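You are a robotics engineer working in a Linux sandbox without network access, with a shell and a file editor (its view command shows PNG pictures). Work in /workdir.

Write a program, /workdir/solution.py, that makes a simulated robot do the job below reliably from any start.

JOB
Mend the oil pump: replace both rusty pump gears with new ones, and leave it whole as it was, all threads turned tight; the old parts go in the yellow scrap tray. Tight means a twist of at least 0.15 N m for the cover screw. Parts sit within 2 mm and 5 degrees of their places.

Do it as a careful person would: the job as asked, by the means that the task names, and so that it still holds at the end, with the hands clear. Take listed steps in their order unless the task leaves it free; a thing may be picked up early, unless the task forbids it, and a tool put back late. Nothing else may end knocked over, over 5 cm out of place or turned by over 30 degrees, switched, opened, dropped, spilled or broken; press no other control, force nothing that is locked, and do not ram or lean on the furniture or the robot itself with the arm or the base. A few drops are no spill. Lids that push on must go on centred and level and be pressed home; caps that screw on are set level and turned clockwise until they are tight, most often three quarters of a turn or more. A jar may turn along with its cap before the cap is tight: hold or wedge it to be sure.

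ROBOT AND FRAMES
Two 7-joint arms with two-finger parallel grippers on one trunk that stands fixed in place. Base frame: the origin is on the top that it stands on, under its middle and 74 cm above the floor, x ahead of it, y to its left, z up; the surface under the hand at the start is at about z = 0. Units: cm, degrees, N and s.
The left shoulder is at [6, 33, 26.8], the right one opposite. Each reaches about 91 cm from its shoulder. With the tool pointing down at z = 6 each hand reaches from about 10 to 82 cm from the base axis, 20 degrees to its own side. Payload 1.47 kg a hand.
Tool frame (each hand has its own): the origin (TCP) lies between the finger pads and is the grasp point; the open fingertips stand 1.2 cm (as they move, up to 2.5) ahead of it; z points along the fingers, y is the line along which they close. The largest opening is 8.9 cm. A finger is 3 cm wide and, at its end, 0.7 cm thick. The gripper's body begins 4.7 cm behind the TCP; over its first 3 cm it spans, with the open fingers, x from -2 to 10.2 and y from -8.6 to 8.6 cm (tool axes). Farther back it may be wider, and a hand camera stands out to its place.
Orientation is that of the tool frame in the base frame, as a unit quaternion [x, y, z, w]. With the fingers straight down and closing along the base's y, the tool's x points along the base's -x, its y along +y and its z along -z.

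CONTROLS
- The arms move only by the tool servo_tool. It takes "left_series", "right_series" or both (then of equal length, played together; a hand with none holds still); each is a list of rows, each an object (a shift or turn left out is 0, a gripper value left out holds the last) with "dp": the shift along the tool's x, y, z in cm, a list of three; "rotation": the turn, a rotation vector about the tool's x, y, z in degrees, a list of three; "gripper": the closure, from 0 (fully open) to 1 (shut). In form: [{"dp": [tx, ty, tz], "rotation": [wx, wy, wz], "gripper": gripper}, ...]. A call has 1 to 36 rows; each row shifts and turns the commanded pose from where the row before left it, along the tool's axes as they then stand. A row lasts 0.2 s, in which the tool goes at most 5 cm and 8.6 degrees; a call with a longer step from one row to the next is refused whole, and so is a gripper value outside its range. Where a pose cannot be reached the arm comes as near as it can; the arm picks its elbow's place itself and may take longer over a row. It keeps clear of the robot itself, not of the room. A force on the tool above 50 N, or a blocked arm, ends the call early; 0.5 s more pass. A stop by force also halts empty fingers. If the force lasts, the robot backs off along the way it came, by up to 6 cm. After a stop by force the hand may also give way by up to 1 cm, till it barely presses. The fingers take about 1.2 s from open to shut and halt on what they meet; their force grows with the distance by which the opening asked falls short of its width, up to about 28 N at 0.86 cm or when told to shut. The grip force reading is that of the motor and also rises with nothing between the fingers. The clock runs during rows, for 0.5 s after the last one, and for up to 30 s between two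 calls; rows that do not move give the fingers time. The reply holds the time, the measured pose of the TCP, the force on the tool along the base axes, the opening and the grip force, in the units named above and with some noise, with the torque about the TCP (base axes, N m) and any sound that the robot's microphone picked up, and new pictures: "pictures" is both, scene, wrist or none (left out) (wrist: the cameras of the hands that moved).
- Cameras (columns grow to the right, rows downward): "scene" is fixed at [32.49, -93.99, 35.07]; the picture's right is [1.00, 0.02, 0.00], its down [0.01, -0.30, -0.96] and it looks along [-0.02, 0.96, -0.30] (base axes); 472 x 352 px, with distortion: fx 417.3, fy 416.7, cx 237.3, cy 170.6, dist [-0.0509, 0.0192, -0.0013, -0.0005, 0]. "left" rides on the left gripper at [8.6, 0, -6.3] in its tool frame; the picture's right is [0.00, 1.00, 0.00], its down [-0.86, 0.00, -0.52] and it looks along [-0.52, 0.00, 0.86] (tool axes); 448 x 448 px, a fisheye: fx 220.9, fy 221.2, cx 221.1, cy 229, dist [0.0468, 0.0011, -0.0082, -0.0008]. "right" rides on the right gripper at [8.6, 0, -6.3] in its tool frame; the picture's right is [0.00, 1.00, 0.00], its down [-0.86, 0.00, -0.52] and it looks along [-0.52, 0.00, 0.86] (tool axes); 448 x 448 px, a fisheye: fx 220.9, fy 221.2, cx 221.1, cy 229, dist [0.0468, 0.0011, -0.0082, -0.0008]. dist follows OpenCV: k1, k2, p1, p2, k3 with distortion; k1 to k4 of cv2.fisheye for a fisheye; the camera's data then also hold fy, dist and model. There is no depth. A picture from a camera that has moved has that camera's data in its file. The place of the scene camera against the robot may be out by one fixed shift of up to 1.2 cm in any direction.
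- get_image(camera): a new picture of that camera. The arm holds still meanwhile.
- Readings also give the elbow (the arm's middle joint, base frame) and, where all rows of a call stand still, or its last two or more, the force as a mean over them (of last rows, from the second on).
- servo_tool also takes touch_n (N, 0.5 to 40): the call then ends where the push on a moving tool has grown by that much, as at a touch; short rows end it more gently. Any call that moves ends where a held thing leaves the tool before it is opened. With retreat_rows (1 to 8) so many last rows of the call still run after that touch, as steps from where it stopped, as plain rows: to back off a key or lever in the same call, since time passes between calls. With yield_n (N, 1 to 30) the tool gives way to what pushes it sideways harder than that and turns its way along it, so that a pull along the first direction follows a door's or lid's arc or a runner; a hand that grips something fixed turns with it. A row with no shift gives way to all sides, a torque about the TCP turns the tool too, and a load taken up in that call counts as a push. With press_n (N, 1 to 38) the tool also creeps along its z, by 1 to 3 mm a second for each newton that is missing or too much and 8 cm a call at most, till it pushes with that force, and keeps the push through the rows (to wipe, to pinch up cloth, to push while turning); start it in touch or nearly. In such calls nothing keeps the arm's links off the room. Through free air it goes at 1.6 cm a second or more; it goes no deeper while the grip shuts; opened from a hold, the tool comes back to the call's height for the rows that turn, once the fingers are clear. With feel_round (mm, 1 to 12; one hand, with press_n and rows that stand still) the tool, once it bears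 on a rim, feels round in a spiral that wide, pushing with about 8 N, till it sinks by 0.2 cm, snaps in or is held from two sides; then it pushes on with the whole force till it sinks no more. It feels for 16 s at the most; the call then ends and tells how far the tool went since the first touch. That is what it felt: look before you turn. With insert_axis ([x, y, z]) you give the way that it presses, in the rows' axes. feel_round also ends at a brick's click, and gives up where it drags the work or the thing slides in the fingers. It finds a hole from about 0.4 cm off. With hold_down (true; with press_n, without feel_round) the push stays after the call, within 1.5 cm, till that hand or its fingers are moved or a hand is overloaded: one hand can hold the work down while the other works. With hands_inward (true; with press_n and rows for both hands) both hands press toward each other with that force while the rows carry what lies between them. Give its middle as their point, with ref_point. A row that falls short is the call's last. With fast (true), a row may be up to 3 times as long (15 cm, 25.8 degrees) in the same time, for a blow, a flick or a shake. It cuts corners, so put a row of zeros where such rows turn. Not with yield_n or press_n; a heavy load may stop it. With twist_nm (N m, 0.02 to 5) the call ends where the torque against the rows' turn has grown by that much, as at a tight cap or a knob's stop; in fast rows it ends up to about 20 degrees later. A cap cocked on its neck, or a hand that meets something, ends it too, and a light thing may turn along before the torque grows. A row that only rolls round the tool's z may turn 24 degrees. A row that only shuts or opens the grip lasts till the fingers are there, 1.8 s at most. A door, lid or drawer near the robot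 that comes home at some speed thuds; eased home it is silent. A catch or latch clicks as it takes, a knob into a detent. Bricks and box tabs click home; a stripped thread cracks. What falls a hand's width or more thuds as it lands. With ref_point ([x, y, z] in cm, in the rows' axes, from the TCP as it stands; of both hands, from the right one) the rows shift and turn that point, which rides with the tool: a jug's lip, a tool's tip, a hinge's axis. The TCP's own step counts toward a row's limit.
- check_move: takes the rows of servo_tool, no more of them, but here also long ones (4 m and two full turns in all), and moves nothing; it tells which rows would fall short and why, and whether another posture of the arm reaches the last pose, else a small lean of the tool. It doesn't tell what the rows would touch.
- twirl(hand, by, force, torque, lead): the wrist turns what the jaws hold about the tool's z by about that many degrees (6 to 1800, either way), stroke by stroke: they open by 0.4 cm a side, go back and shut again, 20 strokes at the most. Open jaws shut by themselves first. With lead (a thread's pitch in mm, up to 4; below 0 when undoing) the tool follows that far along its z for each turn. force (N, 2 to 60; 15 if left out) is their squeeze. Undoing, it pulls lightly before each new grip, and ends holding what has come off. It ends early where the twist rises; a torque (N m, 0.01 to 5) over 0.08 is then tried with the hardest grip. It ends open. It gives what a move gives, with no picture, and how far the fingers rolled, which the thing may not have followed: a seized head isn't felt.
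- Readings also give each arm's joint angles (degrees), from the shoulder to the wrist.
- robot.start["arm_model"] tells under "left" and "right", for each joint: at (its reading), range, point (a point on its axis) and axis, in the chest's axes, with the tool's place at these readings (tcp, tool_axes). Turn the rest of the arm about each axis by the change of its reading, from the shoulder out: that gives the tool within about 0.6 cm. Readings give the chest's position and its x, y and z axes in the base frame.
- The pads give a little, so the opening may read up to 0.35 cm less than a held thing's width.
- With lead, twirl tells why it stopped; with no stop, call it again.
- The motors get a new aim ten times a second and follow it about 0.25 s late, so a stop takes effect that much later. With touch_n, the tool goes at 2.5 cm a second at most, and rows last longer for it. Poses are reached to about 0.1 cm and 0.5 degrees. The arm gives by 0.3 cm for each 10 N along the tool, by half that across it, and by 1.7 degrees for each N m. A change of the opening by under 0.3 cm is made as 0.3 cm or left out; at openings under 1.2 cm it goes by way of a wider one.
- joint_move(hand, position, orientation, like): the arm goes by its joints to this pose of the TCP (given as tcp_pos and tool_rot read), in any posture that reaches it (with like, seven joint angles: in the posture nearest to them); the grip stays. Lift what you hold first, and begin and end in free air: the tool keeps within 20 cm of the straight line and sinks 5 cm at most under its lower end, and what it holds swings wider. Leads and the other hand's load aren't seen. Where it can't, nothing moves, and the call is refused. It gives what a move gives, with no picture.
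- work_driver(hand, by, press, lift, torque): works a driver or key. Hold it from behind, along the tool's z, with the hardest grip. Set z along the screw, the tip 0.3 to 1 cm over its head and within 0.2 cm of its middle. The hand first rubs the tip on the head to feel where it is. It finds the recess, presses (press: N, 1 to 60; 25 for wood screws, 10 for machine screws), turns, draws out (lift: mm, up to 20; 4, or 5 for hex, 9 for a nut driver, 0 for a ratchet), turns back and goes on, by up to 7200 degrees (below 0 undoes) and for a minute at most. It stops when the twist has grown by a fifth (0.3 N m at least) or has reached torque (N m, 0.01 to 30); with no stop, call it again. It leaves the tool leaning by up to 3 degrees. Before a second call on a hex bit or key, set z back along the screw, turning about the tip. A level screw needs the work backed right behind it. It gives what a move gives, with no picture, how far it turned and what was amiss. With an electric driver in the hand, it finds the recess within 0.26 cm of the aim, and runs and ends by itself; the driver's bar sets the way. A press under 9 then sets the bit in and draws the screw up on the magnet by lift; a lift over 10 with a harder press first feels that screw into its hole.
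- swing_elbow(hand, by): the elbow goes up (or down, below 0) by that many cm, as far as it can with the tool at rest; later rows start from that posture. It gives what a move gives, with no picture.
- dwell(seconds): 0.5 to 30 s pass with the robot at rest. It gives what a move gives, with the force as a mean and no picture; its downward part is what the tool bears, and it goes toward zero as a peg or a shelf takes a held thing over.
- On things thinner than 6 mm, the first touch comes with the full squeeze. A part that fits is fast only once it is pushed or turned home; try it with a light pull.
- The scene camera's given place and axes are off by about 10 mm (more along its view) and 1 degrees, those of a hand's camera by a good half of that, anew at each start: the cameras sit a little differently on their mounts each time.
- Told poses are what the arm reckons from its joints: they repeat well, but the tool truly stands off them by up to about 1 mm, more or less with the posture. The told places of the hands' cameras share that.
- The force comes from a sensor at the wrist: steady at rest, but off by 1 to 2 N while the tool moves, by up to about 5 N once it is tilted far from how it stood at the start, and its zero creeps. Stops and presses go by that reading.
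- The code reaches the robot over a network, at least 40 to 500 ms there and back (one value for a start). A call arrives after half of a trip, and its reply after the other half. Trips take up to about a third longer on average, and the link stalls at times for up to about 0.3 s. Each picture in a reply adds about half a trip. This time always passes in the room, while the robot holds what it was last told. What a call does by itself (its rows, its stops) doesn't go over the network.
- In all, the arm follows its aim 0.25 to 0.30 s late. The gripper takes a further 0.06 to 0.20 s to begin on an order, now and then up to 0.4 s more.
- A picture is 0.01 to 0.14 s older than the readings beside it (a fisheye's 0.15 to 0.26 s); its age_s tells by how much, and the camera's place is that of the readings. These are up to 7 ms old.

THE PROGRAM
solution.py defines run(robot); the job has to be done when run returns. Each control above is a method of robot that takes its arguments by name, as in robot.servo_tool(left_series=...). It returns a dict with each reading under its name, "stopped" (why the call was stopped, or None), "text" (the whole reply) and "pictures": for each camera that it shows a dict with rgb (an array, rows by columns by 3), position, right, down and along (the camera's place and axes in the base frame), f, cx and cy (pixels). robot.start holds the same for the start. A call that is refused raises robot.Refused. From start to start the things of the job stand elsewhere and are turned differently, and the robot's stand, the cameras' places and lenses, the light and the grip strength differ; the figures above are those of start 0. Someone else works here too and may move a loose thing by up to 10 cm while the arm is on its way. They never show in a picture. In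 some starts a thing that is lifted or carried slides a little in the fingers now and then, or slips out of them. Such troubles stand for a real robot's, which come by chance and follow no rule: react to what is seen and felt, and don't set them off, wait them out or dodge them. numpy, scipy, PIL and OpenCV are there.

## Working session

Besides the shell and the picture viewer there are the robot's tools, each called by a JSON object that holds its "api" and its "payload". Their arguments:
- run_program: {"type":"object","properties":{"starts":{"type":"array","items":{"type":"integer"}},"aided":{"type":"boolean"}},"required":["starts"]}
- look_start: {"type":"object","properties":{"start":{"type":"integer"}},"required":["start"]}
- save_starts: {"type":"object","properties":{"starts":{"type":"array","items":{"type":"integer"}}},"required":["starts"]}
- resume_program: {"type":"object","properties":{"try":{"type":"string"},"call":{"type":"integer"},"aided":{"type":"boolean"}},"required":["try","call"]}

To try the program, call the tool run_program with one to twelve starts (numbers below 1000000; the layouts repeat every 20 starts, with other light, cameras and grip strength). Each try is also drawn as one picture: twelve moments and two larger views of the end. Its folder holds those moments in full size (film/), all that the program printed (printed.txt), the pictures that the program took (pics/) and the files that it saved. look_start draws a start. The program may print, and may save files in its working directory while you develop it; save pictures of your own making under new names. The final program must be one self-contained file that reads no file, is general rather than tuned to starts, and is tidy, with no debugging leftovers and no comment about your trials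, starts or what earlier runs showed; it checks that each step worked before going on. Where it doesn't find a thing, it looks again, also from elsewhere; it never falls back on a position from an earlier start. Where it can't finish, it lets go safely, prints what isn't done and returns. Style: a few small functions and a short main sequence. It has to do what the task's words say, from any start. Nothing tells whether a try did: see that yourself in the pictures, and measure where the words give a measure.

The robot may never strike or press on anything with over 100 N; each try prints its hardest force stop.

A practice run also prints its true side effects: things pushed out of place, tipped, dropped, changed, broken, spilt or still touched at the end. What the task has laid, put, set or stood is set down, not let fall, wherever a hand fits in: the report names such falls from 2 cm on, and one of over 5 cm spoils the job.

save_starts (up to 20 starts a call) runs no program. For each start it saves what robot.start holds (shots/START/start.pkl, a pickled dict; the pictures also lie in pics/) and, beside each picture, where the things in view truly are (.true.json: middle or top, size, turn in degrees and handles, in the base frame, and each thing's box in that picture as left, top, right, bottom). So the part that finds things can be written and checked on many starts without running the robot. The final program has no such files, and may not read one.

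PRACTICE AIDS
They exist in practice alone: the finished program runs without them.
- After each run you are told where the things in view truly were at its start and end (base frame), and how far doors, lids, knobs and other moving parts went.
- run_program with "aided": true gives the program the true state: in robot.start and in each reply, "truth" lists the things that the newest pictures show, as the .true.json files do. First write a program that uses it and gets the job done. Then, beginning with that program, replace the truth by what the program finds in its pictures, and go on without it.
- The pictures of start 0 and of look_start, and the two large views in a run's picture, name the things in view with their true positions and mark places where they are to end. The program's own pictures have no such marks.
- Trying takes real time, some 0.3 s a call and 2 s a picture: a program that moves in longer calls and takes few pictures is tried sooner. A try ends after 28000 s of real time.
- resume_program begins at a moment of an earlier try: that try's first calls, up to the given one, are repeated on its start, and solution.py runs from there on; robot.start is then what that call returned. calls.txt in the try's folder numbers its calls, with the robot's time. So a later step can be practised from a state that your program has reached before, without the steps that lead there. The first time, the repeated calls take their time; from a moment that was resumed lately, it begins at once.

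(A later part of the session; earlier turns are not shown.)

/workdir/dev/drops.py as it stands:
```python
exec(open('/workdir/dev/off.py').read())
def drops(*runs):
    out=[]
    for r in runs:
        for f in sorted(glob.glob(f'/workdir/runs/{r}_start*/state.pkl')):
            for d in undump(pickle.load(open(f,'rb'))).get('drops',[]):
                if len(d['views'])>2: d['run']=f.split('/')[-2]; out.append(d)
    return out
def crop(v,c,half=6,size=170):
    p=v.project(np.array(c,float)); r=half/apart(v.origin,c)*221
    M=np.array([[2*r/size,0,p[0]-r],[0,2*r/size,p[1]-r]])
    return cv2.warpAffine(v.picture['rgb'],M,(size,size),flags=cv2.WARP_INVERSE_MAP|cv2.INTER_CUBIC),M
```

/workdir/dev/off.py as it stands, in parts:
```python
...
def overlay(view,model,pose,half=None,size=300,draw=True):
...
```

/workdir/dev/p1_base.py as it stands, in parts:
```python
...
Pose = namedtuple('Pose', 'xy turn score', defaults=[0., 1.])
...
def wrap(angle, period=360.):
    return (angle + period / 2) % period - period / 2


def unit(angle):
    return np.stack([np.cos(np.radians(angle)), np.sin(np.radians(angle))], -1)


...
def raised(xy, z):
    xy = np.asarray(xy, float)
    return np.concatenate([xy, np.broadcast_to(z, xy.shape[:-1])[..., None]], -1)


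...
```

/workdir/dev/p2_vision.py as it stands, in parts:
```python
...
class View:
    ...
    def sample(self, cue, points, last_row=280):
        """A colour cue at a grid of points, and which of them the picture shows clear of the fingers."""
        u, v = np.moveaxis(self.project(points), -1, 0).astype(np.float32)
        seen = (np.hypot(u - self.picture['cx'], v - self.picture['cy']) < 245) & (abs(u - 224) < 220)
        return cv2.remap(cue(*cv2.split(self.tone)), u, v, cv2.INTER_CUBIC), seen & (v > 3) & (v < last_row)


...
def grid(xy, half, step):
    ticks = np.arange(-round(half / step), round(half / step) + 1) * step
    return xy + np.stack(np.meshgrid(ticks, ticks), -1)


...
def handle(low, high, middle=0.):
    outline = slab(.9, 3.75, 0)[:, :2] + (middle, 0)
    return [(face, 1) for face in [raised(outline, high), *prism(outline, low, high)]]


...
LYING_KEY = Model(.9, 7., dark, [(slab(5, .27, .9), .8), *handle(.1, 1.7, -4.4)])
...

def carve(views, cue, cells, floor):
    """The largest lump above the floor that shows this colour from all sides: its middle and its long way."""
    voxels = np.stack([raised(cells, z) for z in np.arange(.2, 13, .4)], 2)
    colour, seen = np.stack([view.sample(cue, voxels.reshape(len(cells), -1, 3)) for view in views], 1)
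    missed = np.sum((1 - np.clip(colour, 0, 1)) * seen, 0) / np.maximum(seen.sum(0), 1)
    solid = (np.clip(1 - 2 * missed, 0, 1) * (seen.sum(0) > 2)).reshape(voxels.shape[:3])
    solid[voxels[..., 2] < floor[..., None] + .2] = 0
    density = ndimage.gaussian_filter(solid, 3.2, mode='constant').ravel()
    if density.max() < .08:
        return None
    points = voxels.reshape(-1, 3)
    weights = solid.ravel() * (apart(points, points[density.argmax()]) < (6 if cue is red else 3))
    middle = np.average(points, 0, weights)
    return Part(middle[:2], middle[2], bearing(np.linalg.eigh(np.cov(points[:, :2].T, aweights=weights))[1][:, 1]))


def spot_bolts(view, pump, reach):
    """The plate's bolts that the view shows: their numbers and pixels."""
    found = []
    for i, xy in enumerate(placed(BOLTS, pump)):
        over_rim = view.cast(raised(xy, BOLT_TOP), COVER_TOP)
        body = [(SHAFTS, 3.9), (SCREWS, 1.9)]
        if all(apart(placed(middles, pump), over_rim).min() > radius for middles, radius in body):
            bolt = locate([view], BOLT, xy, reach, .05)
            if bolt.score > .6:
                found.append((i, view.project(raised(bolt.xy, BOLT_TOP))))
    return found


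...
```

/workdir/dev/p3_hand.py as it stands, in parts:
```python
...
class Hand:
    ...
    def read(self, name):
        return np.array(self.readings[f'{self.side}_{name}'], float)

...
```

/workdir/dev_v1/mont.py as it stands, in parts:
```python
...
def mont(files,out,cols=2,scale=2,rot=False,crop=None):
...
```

```bash
cd /workdir; cat > dev/lg <<'E'
#!/bin/sh
# usage: lg RUN PATTERN BEFORE AFTER [MAXCOUNT] : compact log excerpt (ALL=1 keeps plain moves, checks and locates)
X="= choose\|= free_spot\|= use\|^ *[0-9.]* #[0-9]* pic [a-z]*$\|None$"
[ -z "$ALL" ] && X="$X\|#[0-9]* check \|! choose\|#[0-9]* [lr] [0-9]* \[.*Tz [-0-9.]* *$\|= lower\|^ File\|^ *~\|^ *\^"
[ -n "$NL" ] && X="$X\|= locate"
sed -e 's/ stopped in row \([0-9]*\) ([a-z]* hand): \(.\{18\}\).*/ STOP\1 \2/' -e "s/{'touch_n': \([0-9]*\)}/t\1/" -e 's/ J7 [-0-9.]*//' -e 's/servo //' -e 's/  */ /g' /workdir/runs/$1/log.txt | grep -v "$X" | grep -m ${5:-1} -B $3 -A $4 -- "$2" | cut -c1-${W:-170} | sed 's/^ *[0-9.]* //'
E
dev/lg 025_start17 "> fit_gear 0" 0 32; grep "= use\|= choose" runs/025_start17/log.txt | awk '$1>370 && $1<440' | cut -c1-150; echo; NL=1 dev/lg 025_start16 "slipped" 8 40
```

```text
#166 > fit_gear 0
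#166 > seated_gear 0 steel
#174 = locate [,] M(4.8,steel) [27.14 9.7 ] 0.60 0.05 arr(15,) 0.50 -> P([27.37 9.45],18.12,0.12)
#174 > insert_gear 0
#174 > find_gear 
#174 > inspect [20. 33.5]
#203 = calibrate list7 P([27.13 7.95],-0.05,27) -> P([27.3 8.06],0.25,25)
#211 = locate [,] M(3.7,steel) [20. 33.5] 3 0.15 arr(15,) 0.60 -> P([20.12 32.52],20.23,0.84)
#211 = locate [,] M(3.7,steel) [20.12 32.52] 0.40 0.05 arr(15,) 0.50 -> P([20.11 32.52],20.57,0.89)
#211 < inspect P([20.11 32.52],3.70,20.57,0)
#211 < find_gear P([20.11 32.52],3.70,20.57,0)
#211 > shift_gear P([20.11 32.52],3.70,20.57,0)
#216 > take l BY_STUB_ASLANT P([20.11 32.52],3.70,20.57,0) G([20.2 32.46],6.61,-31.97,-12)
#218 l 9 t3 [20.20,32.57,6.51] h-32.1 w 3.17 F [0.80,-0.30,0.00] Tz -0.01 
#220 ! take Trouble('the fingers did not get hold of a part')
#220 ! shift_gear Trouble('the fingers did not get hold of a part')
#220 ! insert_gear Trouble('the fingers did not get hold of a part')
#220 ! fit_gear Trouble('the fingers did not get hold of a part')
#220 > free_hand 
#222 > fit_gear 0
#222 > seated_gear 0 steel
#226 pic left new gear[19.5, 24.3, 2.2]y124T135
#230 = locate [,] M(4.8,steel) [27.3 9.81] 0.60 0.05 arr(15,) 0.50 -> P([27.64 9.47],15.15,0.14)
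#230 > insert_gear 0
#230 > find_gear 
#230 > fetch_stray 
#246 = carve [,,,] grey arr(71, 71, 2) arr(71, 71) -> P([19.52 23.82],2.21,-164.86,0)
#263 = carve [,,,] grey arr(71, 71, 2) arr(71, 71) -> P([19.48 24. ],2.30,170.44,0)
#263 > snatch BY_TEETH P([19.48 24. ],2.30,170.44,0) arr(24,)
#354 > take l BY_TEETH P([19.48 24. ],2.30,170.44,0) G([19.48 24. ],5.95,60.00,0.00)
#356 l 15 t3 [19.60,23.91,6.01] h60.3 w 7.20 F [0.80,-0.40,-0.10] Tz -0.01 
#358 l 7 t14 [19.49,23.98,8.75] h60.3 w 2.56 F [0.70,-0.40,-1.90] Tz -0.02 
#358 > set_down [12.5 8. ] 2.24
 374.3 #196     = choose  [G([19.38  0.15],14.50,45.15,0.00),G([22.48  3.27],14.50,45.15,0.00),G([25.58  6.39],14.50,45.15,0.00)] -> G([25.58  6.39],1
 378.9 #200     = choose  [G([25.03  3.41],14.50,65.15,0.00),G([25.87  5.22],14.50,65.15,0.00),G([26.71  7.04],14.50,65.15,0.00)] -> G([26.71  7.04],1
 382.4 #203     = use  [20.  33.5] [27.13  7.95] -> l
 382.4 #204     = choose  list24 8.89 0.50 -> G([22.5  29.17],14.50,120.00,0.00)
 387.5 #208     = choose  list11 8.89 0.50 -> G([22.5  37.83],14.50,240.02,0.00)
 396.4 #212    = choose  list24 8.89 0.50 -> G([48.06 11.5 ],20,210.00,0.00)
 402.5 #216    = choose  [G([20.22 32.51],6.61,-1.97,-12),G([20.2  32.46],6.61,-31.97,-12),G([20.21 32.56],6.61,28.03,-12)] 3.20 0.30 -> G([20.2  32.4
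 419.4 #222   = use  [27.3   8.06] -> l
 419.4 #223   = choose  list24 4.28 0.50 -> G([26.   14.64],14.50,285.00,0.00)
 423.1 #227   = choose  list11 4.28 0.50 -> G([22.97  7.31],14.50,30.03,0.00)
 428.9 #230     = use  [20.11 32.52] [27.3   8.06] -> l
 428.9 #231     = choose  list7 4.28 0.50 -> G([27.33 25.56],16,-151.97,0.00)
 436.4 #235     = choose  list7 4.28 0.50 -> G([34.   33.99],16,-121.97,0.00)

#179 > inspect [18.5 0.5]
#187 < inspect P([18.63 0.83],3.70,12.35,0)
#187 < find_gear P([18.63 0.83],3.70,12.35,0)
#188 > take r BY_STUB P([18.63 0.83],3.70,12.35,0) G([18.63 0.83],6.15,315.00,0.00)
#190 r 13 t3 [18.64,0.95,6.23] h-45.2 w 2.32 F [0.10,0.10,0.80] Tz 0.01 STOP11 the force on the t
#192 r 7 t14 [18.64,0.98,9.04] h-45.2 w 1.20 F [0.10,0.20,-1.70] Tz 0.00 
#192 > seat [ 27.23 -15.23] 4.80 arr(10,)
#194 r 13 [20.52,-2.64,13.85] h-50.4 w 0.00 F [-0.10,-0.30,0.30] Tz 0.00 STOP6 the held thing lef
#194 ! seat Trouble('a part slipped out of the fingers')
#194 ! insert_gear Trouble('a part slipped out of the fingers')
#194 ! fit_gear Trouble('a part slipped out of the fingers')
#194 > free_hand 
#196 > fit_gear 0
#196 > seated_gear 0 steel
#200 pic right new gear[16.5, -2.1, 2.1]y-39T90
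#204 > insert_gear 0
#204 > find_gear 
#204 > fetch_stray 
#228 = carve list6 grey arr(71, 71, 2) arr(71, 71) -> P([16.8 -2.08],2.91,165.99,0)
#228 > snatch BY_TEETH P([16.8 -2.08],2.91,165.99,0) arr(24,)
#229 > take r BY_TEETH P([16.8 -2.08],2.91,165.99,0) G([16.8 -2.08],3.86,120.00,0.00)
#231 r 16 t3 [16.83,-2.11,3.76] h119.9 w 7.20 F [0.00,0.50,0.40] Tz 0.01 
#233 r 7 t14 [16.87,-2.13,6.59] h119.9 w 5.08 F [0.20,0.30,-1.60] Tz 0.00 
#233 > set_down [ 12.5 -10. ] 2.24
#236 r 33 t3 [12.49,-10.10,3.78] h89.1 w 5.08 F [0.10,0.00,-1.80] Tz 0.00 STOP20 the force on the t
#238 < set_down P([ 12.5 -10. ],2.24,135.00,0)
#238 < fetch_stray P([ 12.5 -10. ],2.24,135.00,0)
#238 > inspect [ 12.5 -10. ]
#242 pic right new gear[12.5, -9.7, 2.1]y-65T90
#266 < inspect P([13.5 -9.14],2.08,24.98,90)
#266 < find_gear P([13.5 -9.14],2.08,24.98,90)
#266 > shift_gear P([13.5 -9.14],2.08,24.98,90)
#271 > take r BY_STUB_ASLANT P([ 11.51 -10.07],2.08,204.98,90) G([ 9.97 -10.79],3.93,204.98,0)
#273 r 10 t3 [9.94,-10.78,3.97] h205.0 w 3.20 F [0.00,0.00,0.40] Tz 0.00 
#275 r 7 t14 [9.97,-10.79,6.82] h205.0 w 1.16 F [-0.10,0.20,-1.40] Tz 0.00 
#275 > set_down [ 42.5 -30. ] 3.00
#278 r 25 t3 [42.50,-29.96,5.47] h120.2 w 1.16 F [-0.70,0.20,1.00] Tz 0.01 STOP20 the force on the t
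#280 < set_down P([ 42.5 -30. ],3.00,120.00,0)
#280 > find_gear 
#280 > inspect [ 42.5 -30. ]
#284 pic right new gear[42.8, -30.6, 2.2]y-123T46
#312 < inspect P([ 42.52 -29.98],3.00,126.65,46)
#312 < find_gear P([ 42.52 -29.98],3.00,126.65,46)
#312 > shift_gear P([ 42.52 -29.98],3.00,126.65,46)
#321 > take r BY_STUB_ASLANT P([ 42.52 -29.98],3.00,126.65,46) G([ 41.41 -28.49],5.49,126.65,-10)
#323 r 10 t3 [41.40,-28.46,5.45] h126.4 w 3.20 F [-0.10,-0.10,0.30] Tz 0.01 
#325 r 7 t14 [41.33,-28.45,8.29] h126.8 w 1.20 F [0.00,-0.10,-1.90] Tz 0.00 
#325 > set_down [ 12.5 -10. ] 3.70
#328 r 24 t3 [12.82,-9.84,6.76] h194.9 w 1.20 F [-0.20,0.00,0.70] Tz 0.03 STOP17 the force on the t
```

```bash
cd /workdir; awk '$1>395 && $1<425' runs/025_start17/log.txt | cut -c1-230; grep -n "shift_gear" -A12 runs/020_start17/log.txt | cut -c1-200 | head -24; sed -n '/^def shift_gear/,/^def /p' dev_v1/p5_job.py
```

```text
 395.1 #209       servo l 30  [22.55,37.86,14.39] h240.0 w 8.89 F [0.60,-0.50,-0.10] Tz 0.00 J7 -84.50 
 396.4 #211       pic left
 396.4 #211     = locate [,] M(3.7,steel) [20.  33.5] 3 0.15 arr(15,) 0.60 -> P([20.12 32.52],20.23,0.84)
 396.4 #211     = locate [,] M(3.7,steel) [20.12 32.52] 0.40 0.05 arr(15,) 0.50 -> P([20.11 32.52],20.57,0.89)
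 396.4 #211    < inspect P([20.11 32.52],3.70,20.57,0)
 396.4 #211   < find_gear P([20.11 32.52],3.70,20.57,0)
 396.4 #211   > shift_gear  P([20.11 32.52],3.70,20.57,0)
 396.4 #211    = free_spot  -> [42.  8.]
 396.4 #212    = choose  list24 8.89 0.50 -> G([48.06 11.5 ],20,210.00,0.00)
 401.2 #213      servo l 9  [48.12,11.53,20.01] h210.3 w 8.89 F [0.70,-0.20,-0.20] Tz 0.00 J7 -84.10 
 402.5 #215      pic left
 402.5 #215    = free_spot  -> [42.   7.5]
 402.5 #215    = free_spot  -> [42.   7.5]
 402.5 #216    = choose  [G([20.22 32.51],6.61,-1.97,-12),G([20.2  32.46],6.61,-31.97,-12),G([20.21 32.56],6.61,28.03,-12)] 3.20 0.30 -> G([20.2  32.46],6.61,-31.97,-12)
 402.5 #216    > take l BY_STUB_ASLANT P([20.11 32.52],3.70,20.57,0) G([20.2  32.46],6.61,-31.97,-12)
 408.9 #217       servo l 15  [20.26,32.49,14.40] h-31.9 w 3.17 F [0.80,-0.40,0.20] Tz -0.02 J7 12.90 
 413.7 #218       servo l 9 {'touch_n': 3} [20.20,32.57,6.51] h-32.1 w 3.17 F [0.80,-0.30,0.00] Tz -0.01 J7 12.60 
 413.7 #218     = lower l 6.61 slow=0.50 beyond=0.00 -> -0.00
 415.1 #219       servo l 1  [20.21,32.57,6.52] h-32.1 w 0.00 F [0.70,-0.20,0.00] Tz -0.02 J7 12.60 
 416.8 #220       servo l 1  [20.21,32.57,6.51] h-32.1 w 3.20 F [0.80,-0.20,-0.10] Tz -0.01 J7 12.60 
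 416.8 #220    ! take Trouble('the fingers did not get hold of a part')
 416.8 #220   ! shift_gear Trouble('the fingers did not get hold of a part')
 416.8 #220  ! insert_gear Trouble('the fingers did not get hold of a part')
 416.8 #220 ! fit_gear Trouble('the fingers did not get hold of a part')
 416.8 #220 > free_hand 
 418.2 #221    servo l 1  [20.21,32.57,6.51] h-32.1 w 4.28 F [0.60,-0.20,-0.10] Tz -0.02 J7 12.60 
 419.4 #222    servo l 2  [20.19,32.49,14.43] h-32.0 w 4.28 F [1.10,-0.50,0.10] Tz -0.01 J7 13.10 
 419.4 #222 < free_hand None
 419.4 #222 > fit_gear  0
 419.4 #222  > seated_gear  0 steel
 419.4 #222   = use  [27.3   8.06] -> l
 419.4 #223   = choose  list24 4.28 0.50 -> G([26.   14.64],14.50,285.00,0.00)
 421.8 #224     servo l 6  [26.04,14.73,14.46] h-74.8 w 4.28 F [1.10,0.10,0.40] Tz 0.00 J7 -1.10 
 423.1 #226     pic left new gear[19.5, 24.3, 2.2]y124T135
 423.1 #227   = choose  list11 4.28 0.50 -> G([22.97  7.31],14.50,30.03,0.00)
214: 365.3 #180  > shift_gear  P([20.1  32.51],3.70,20.45,0)
215- 365.3 #180   > clear_spot 
216- 365.3 #180    = free_spot  [27.29  8.04] -> [12.  8.]
217- 365.3 #181    = choose  list24 -> G([18.76  6.19],20,165.00,0.00)
218- 370.4 #182      servo l 12  [18.71,6.24,20.06] h165.2 w 8.89 F [0.40,-0.50,0.00] Tz -0.01 J7 -98.70 
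219- 371.6 #184      pic left
220- 371.6 #184    = free_spot  [27.29  8.04] -> [12.5  8. ]
221- 371.6 #184    = free_spot  [27.29  8.04] -> [12.5  8. ]
222- 371.6 #184   < clear_spot [12.5  8. ]
223- 371.6 #185   = choose  [G([20.2 32.5],6.61,-2.01,-12),G([20.19 32.45],6.61,-32.01,-12),G([20.19 32.55],6.61,27.99,-12)] 3.20 -> G([20.19 32.45],6.61,-32.01,-12)
224- 371.6 #185   > take  gear P([20.1  32.51],3.70,20.45,0) G([20.19 32.45],6.61,-32.01,-12)
225- 377.9 #186      servo l 23  [20.13,32.48,14.48] h-32.0 w 3.24 F [0.30,-0.40,0.00] Tz -0.02 J7 3.60 
226- 382.5 #187      servo l 8 {'touch_n': 3} [20.15,32.47,6.60] h-32.1 w 3.24 F [0.50,-0.50,0.10] Tz -0.03 J7 3.60 
--
239: 400.2 #194  < shift_gear None
240- 400.2 #194  > find_gear 
241- 400.2 #194   = use  [12.5  8. ] [27.29  8.04] -> l
242- 400.2 #194   > inspect  [12.5  8. ]
243- 400.2 #195    = choose  list24 -> G([13.79 12.83],14.50,255.00,0.00)
244- 401.9 #196      servo l 2  [13.77,12.78,14.45] h254.9 w 2.23 F [0.60,0.20,-0.10] Tz 0.00 J7 -22.60 
245- 403.2 #198      pic left new gear[12.5, 8.0, 2.6]y163
246- 403.2 #199    = choose  list11 -> G([7.5 8. ],14.50,359.99,0.00)
247- 407.6 #200      servo l 14  [7.41,7.89,14.50] h-0.1 w 2.23 F [0.80,-0.30,0.10] Tz -0.01 J7 77.20 
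248- 408.9 #202      pic left
def shift_gear(bench, gear):
    """Take a toppled or awkwardly placed gear to a clear spot, raising it by half a right angle at most."""
    hand, lean = bench.hand, 46 * (gear.lean > 46)
    spot = clear_spot(bench)
    if gear.lean == 90:
        ends = [gear, gear._replace(xy=gear.xy - GEAR_THICK * unit(gear.turn), turn=gear.turn + 180)]
        options = [(end, stub_grip(end, end.turn, tilt), tilt + 44) for end in ends for tilt in (0, -10)]
    elif gear.lean:
        options = [(gear, stub_grip(gear, gear.turn + 180, tilt), tilt - 46) for tilt in (46, 30)]
        options += [(gear, stub_grip(gear, gear.turn, tilt), tilt + 46) for tilt in (0, -10)]
    else:
        outward = bearing(gear.xy - hand.base)
        options = [(gear, stub_grip(gear, outward + swing, -12), -12) for swing in (0, -30, 30)]
    goal = bench.choose([goal for _, goal, _ in options], 3.2)
    gear, _, tilt = next(option for option in options if option[1] is goal)
    take(bench, GEAR, gear, goal, spare=2., rest=False)
    bench.spots.insert(0, set_down(bench, spot, gear_at(spot, lean, 0).z, tilt).xy)


def fit_gear(bench, index):
```

```bash
cd /workdir; for f in runs/0{18,19,20,21,23,24,25}_*/log.txt; do n=$(grep -c "held thing lef" $f); t=$(grep -c "> take " $f); echo -n "$(basename $(dirname $f)):$n/$t "; done; echo; for f in runs/0{18,19,20,21,23,24,25}_*/log.txt; do grep -B12 "held thing lef" $f | grep "> take\|held thing" | tail -2 | sed 's/  */ /g; s/F \[.*stopped//' | cut -c1-130 | sed "s/^/$(basename $(dirname $f)) /"; done; grep -h "held thing" -m1 runs/025_start0/log.txt | sed 's/.*stopped/stopped/'
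```

```text
018_start2:0/0 018_start9:0/0 019_start11:0/7 019_start2:1/3 019_start4:0/6 019_start9:1/1 020_start0:1/8 020_start1:0/8 020_start10:0/8 020_start16:2/8 020_start17:0/7 020_start18:0/4 020_start3:0/7 020_start5:0/7 020_start6:0/7 020_start7:0/8 020_start8:0/5 020_start9:0/6 021_start10:0/6 021_start3:0/6 021_start5:0/6 021_start6:0/6 023_start0:0/9 023_start16:0/5 023_start17:0/1 023_start9:0/1 024_start0:0/5 024_start16:0/4 024_start17:0/3 024_start9:0/2 025_start0:1/5 025_start16:1/12 025_start17:0/5 025_start9:0/8 
019_start2  270.6 #134 > take P([27.21 26.19],4.80,0,0) G([27.21 26.19],7.25,270.00,0.00) 1.20
019_start2  282.4 #140 servo l 10 [25.12,16.81,14.52] h246.0 w 0.00  in row 5 (left hand): the held thing left the tool; the commanded pose i
019_start9  200.8 #97 > take P([27.12 8. ],5.70,0.18,0) G([27.12 8. ],8.15,90.18,0.00) 2.10
019_start9  216.2 #103 servo r 5 [39.19,8.04,14.51] h77.7 w 0.00  in row 5 (right hand): the held thing left the tool; the commanded pose is 
020_start0  591.3 #281 > take gear P([37.93 2.86],3.70,26.04,0) G([37.93 2.86],6.15,45.00,0.00)
020_start0  607.7 #287 servo r 7 [30.31,-8.81,13.88] h52.6 w 0.00  in row 6 (right hand): the held thing left the tool; the commanded pose is
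020_start16  685.5 #335 servo r 7 [43.54,-1.14,19.57] h63.0 w 0.00  in row 7 (right hand): the held thing left the tool; the commanded pose is
020_start16  686.4 #336 servo r 1 [43.48,-1.18,21.46] h63.0 w 0.00  in row 1 (right hand): the held thing left the tool; the commanded pose is
025_start0  502.5 #254 > take l BY_STUB_ASLANT P([19.29 23.24],3.70,-0.75,0) G([19.4 23.23],6.61,-6.30,-12)
025_start0  523.3 #260 servo l 18 [19.45,23.19,18.85] h-6.2 w 0.00  in row 6 (left hand): the held thing left the tool; the commanded pose is
025_start16  318.3 #188 > take r BY_STUB P([18.63 0.83],3.70,12.35,0) G([18.63 0.83],6.15,315.00,0.00)
025_start16  331.7 #194 servo r 13 [20.52,-2.64,13.85] h-50.4 w 0.00  in row 6 (right hand): the held thing left the tool; the commanded pose 
stopped in row 6 (left hand): the held thing left the tool; the commanded pose is now the measured one
```

```bash
cd /workdir; cat > /tmp/b.py <<'E'
exec(open('/workdir/dev/drops.py').read())
D=drops('022'); ims=[]
for i in (14,26,40):
    d=D[i]; c=np.array(d['truth']['centre']); 
    turn={14:191,26:341,40:180}[i]
    for v in d['views'][1::3][:2]:
        for dr in (True,'cue'): ims.append(overlay(v,LYING_KEY,Pose(c[:2],turn),9,330,dr))
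for i in (2,7,12,22):
    d=D[i]; ims.append(crop(d['views'][1],d['truth']['centre'],10,331)[0])
mont(ims,'/tmp/o.png',4,1)
E
python3 /tmp/b.py
```

```text
(no output)
```

View /tmp/o.png

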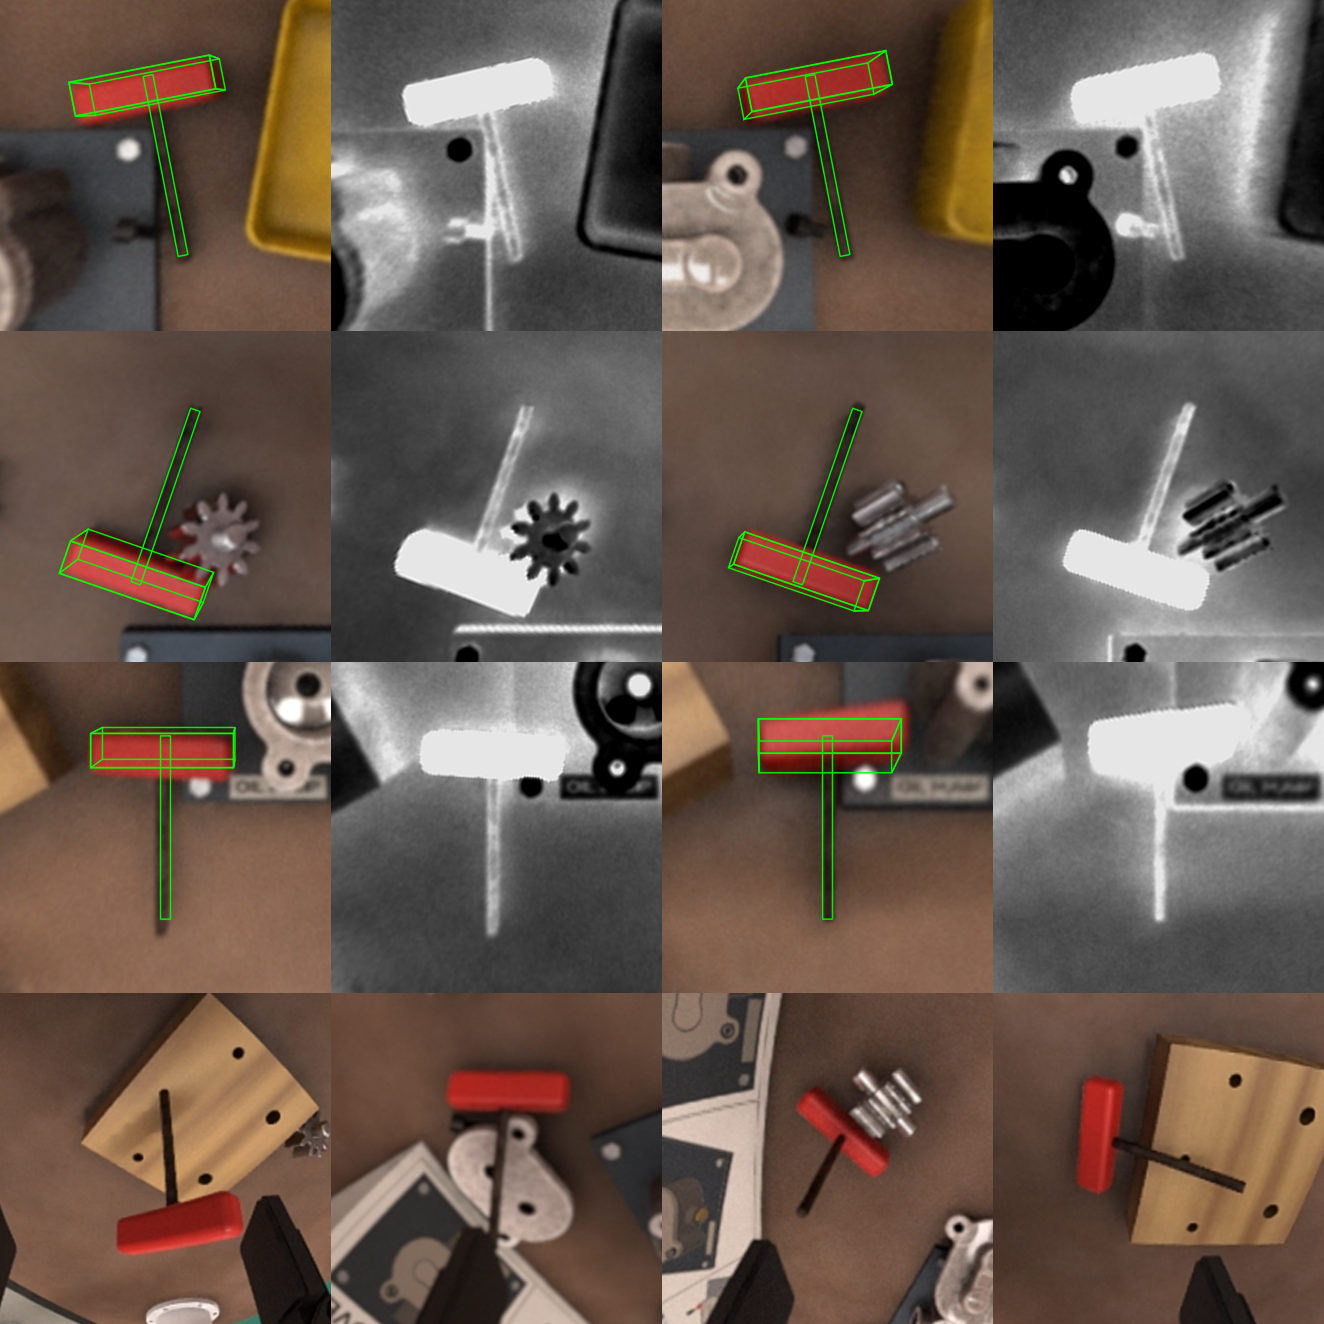

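```bash
cd /workdir; for r in runs/020_* runs/025_start9 runs/025_start16; do echo -n "$(basename $r): "; grep -o "red hex key\[[^]]*\]y[-0-9]*\(T[0-9]*\)\?" $r/log.txt | sed -n '1p;$p' | cut -c12- | tr '\n' ' '; echo; done; cat > /tmp/b.py <<'E'
exec(open('/workdir/dev/drops.py').read().replace("exec(open('/workdir/dev/off.py').read())","exec(open('/workdir/dev/off.py').read())"))
import inspect as I
src=open('/workdir/dev/p2_vision.py').read(); src=src[src.index('def carve'):src.index('def spot_bolts')].replace('np.arange(.2, 13, .4)','np.arange(-2.6, 15, .4)'); exec(src)
def streak(r, g, b):
    return cv2.GaussianBlur(np.clip(cv2.morphologyEx(g, cv2.MORPH_BLACKHAT, np.ones((15, 15))), 0, .4), (0, 0), 3)
def shaft_lean(views, handle):
    leans = np.arange(-180., 180, 3)
    down, out = unit(leans).T
    shafts = raised(handle.xy, handle.z) + np.linspace(2, 9.5, 16)[:, None, None] * raised(out[:, None] * unit(handle.turn + 90), -down)
    shown, seen = np.stack([view.sample(streak, shafts, 448) for view in views], 1)
    s=np.sum(np.sqrt(shown.clip(0)) * seen, (0,1)) / (seen.sum((0,1)) + 5) * (shafts[...,2].min(0)>-1.5)
    i=s.argmax(); far=abs(wrap(leans-leans[i]))>25
    return leans[i], s[i], s[far].max()
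D=drops('022')
for i,d in enumerate(D):
    if 'key' in d['name']:
        c=np.array(d['truth']['centre']);cells=grid(d['xy'],14,.4)
        lump=carve(d['views'],red,cells,np.zeros(cells.shape[:2])-9)
        a,s,s2=shaft_lean(d['views'],lump)
        mid=raised(lump.xy+4.4*np.sin(np.radians(a))*unit(lump.turn+90),lump.z-4.4*np.cos(np.radians(a)))
        print(i,c,d['truth']['tilt'],d['truth']['yaw'],lump.xy,f'{lump.z:.1f} {lump.turn:.0f} lean {a} {s:.2f} {s2:.2f}',mid-c,len(d['views']))
E
python3 /tmp/b.py
```

```text
020_start0: [24.7, 15.6, 5.7]y-63 [24.7, 15.6, 5.7]y-63 
020_start1: [43.1, 31.1, 5.7]y-93 [43.2, 31.3, 5.7]y-93T3 
020_start10: [41.7, -0.7, 5.7]y-90 [41.7, -0.8, 5.7]y-90 
020_start16: [43.4, -1.1, 5.7]y-117 [23.5, -14.1, 12.6]y-73T2 
020_start17: [42.4, 27.0, 5.7]y-85 [42.4, 27.0, 5.7]y-85 
020_start18: [29.6, 11.3, 5.7]y-102 [29.6, 11.3, 5.7]y-102 
020_start3: [35.0, 33.1, 5.7]y-128 [18.6, 16.2, 14.0]y-173 
020_start5: [43.2, 5.1, 5.7]y-106 [23.7, -9.0, 13.9]y-67 
020_start6: [31.5, 9.6, 5.7]y-89 [31.4, 9.7, 5.7]y-88 
020_start7: [23.3, 3.8, 5.7]y-61 [23.0, 3.7, 5.7]y-61 
020_start8: [34.8, -3.6, 5.7]y-84 [34.8, -3.6, 5.7]y-84 
020_start9: [39.2, 26.7, 5.7]y-101 [39.2, 26.8, 5.7]y-101 
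025_start9: [39.2, 26.7, 5.7]y-101 [38.9, 26.6, 5.7]y79T3 
025_start16: [43.4, -1.1, 5.7]y-117 [43.3, -0.9, 5.7]y-117T3 
2 [41.9 13.7  7.6] 26 -87.0 [40.45 14.64] 11.3 93 lean -15.0 0.32 0.31 [-0.32  1.   -0.54] 6
7 [38.  -3.3  4.3] 133 -26.0 [36.57 -5.93] 1.0 154 lean -135.0 0.54 0.37 [-0.06  0.17 -0.22] 6
12 [ 44.  -38.3   5.3] 180 -25.0 [ 43.97 -38.28] 0.8 156 lean -180.0 0.55 0.40 [-0.03  0.02 -0.08] 5
14 [ 26.7 -26.2   0.9] 90 101.0 [ 30.83 -25.35] 0.5 102 lean 90.0 0.52 0.36 [-0.17 -0.06 -0.37] 6
20 [29.  19.   5.7] 2 -88.0 [29.11 19.16] 9.8 92 lean 0.0 0.40 0.38 [ 0.11  0.16 -0.27] 6
22 [36.3 31.6  3.9] 126 -126.0 [39.08 29.58] 1.0 54 lean 129.0 0.54 0.39 [ 0.01 -0.03 -0.11] 6
26 [41.3 -6.   0.9] 90 71.0 [37.19 -4.63] 0.7 71 lean -90.0 0.51 0.36 [ 0.06 -0.03 -0.19] 6
32 [ 25.3 -21.5   1.5] 88 102.0 [ 29.49 -20.84] 1.4 102 lean 87.0 0.47 0.34 [-0.1  -0.29 -0.38] 6
36 [28.5 -9.9  2.7] 93 26.0 [26.48 -6.08] 1.9 -153 lean 93.0 0.51 0.39 [-0.06 -0.11 -0.52] 6
40 [ 14.3 -12.6   1.6] 90 90.0 [ 18.6  -12.55] 1.2 89 lean 90.0 0.50 0.37 [-0.1   0.1  -0.43] 6
```

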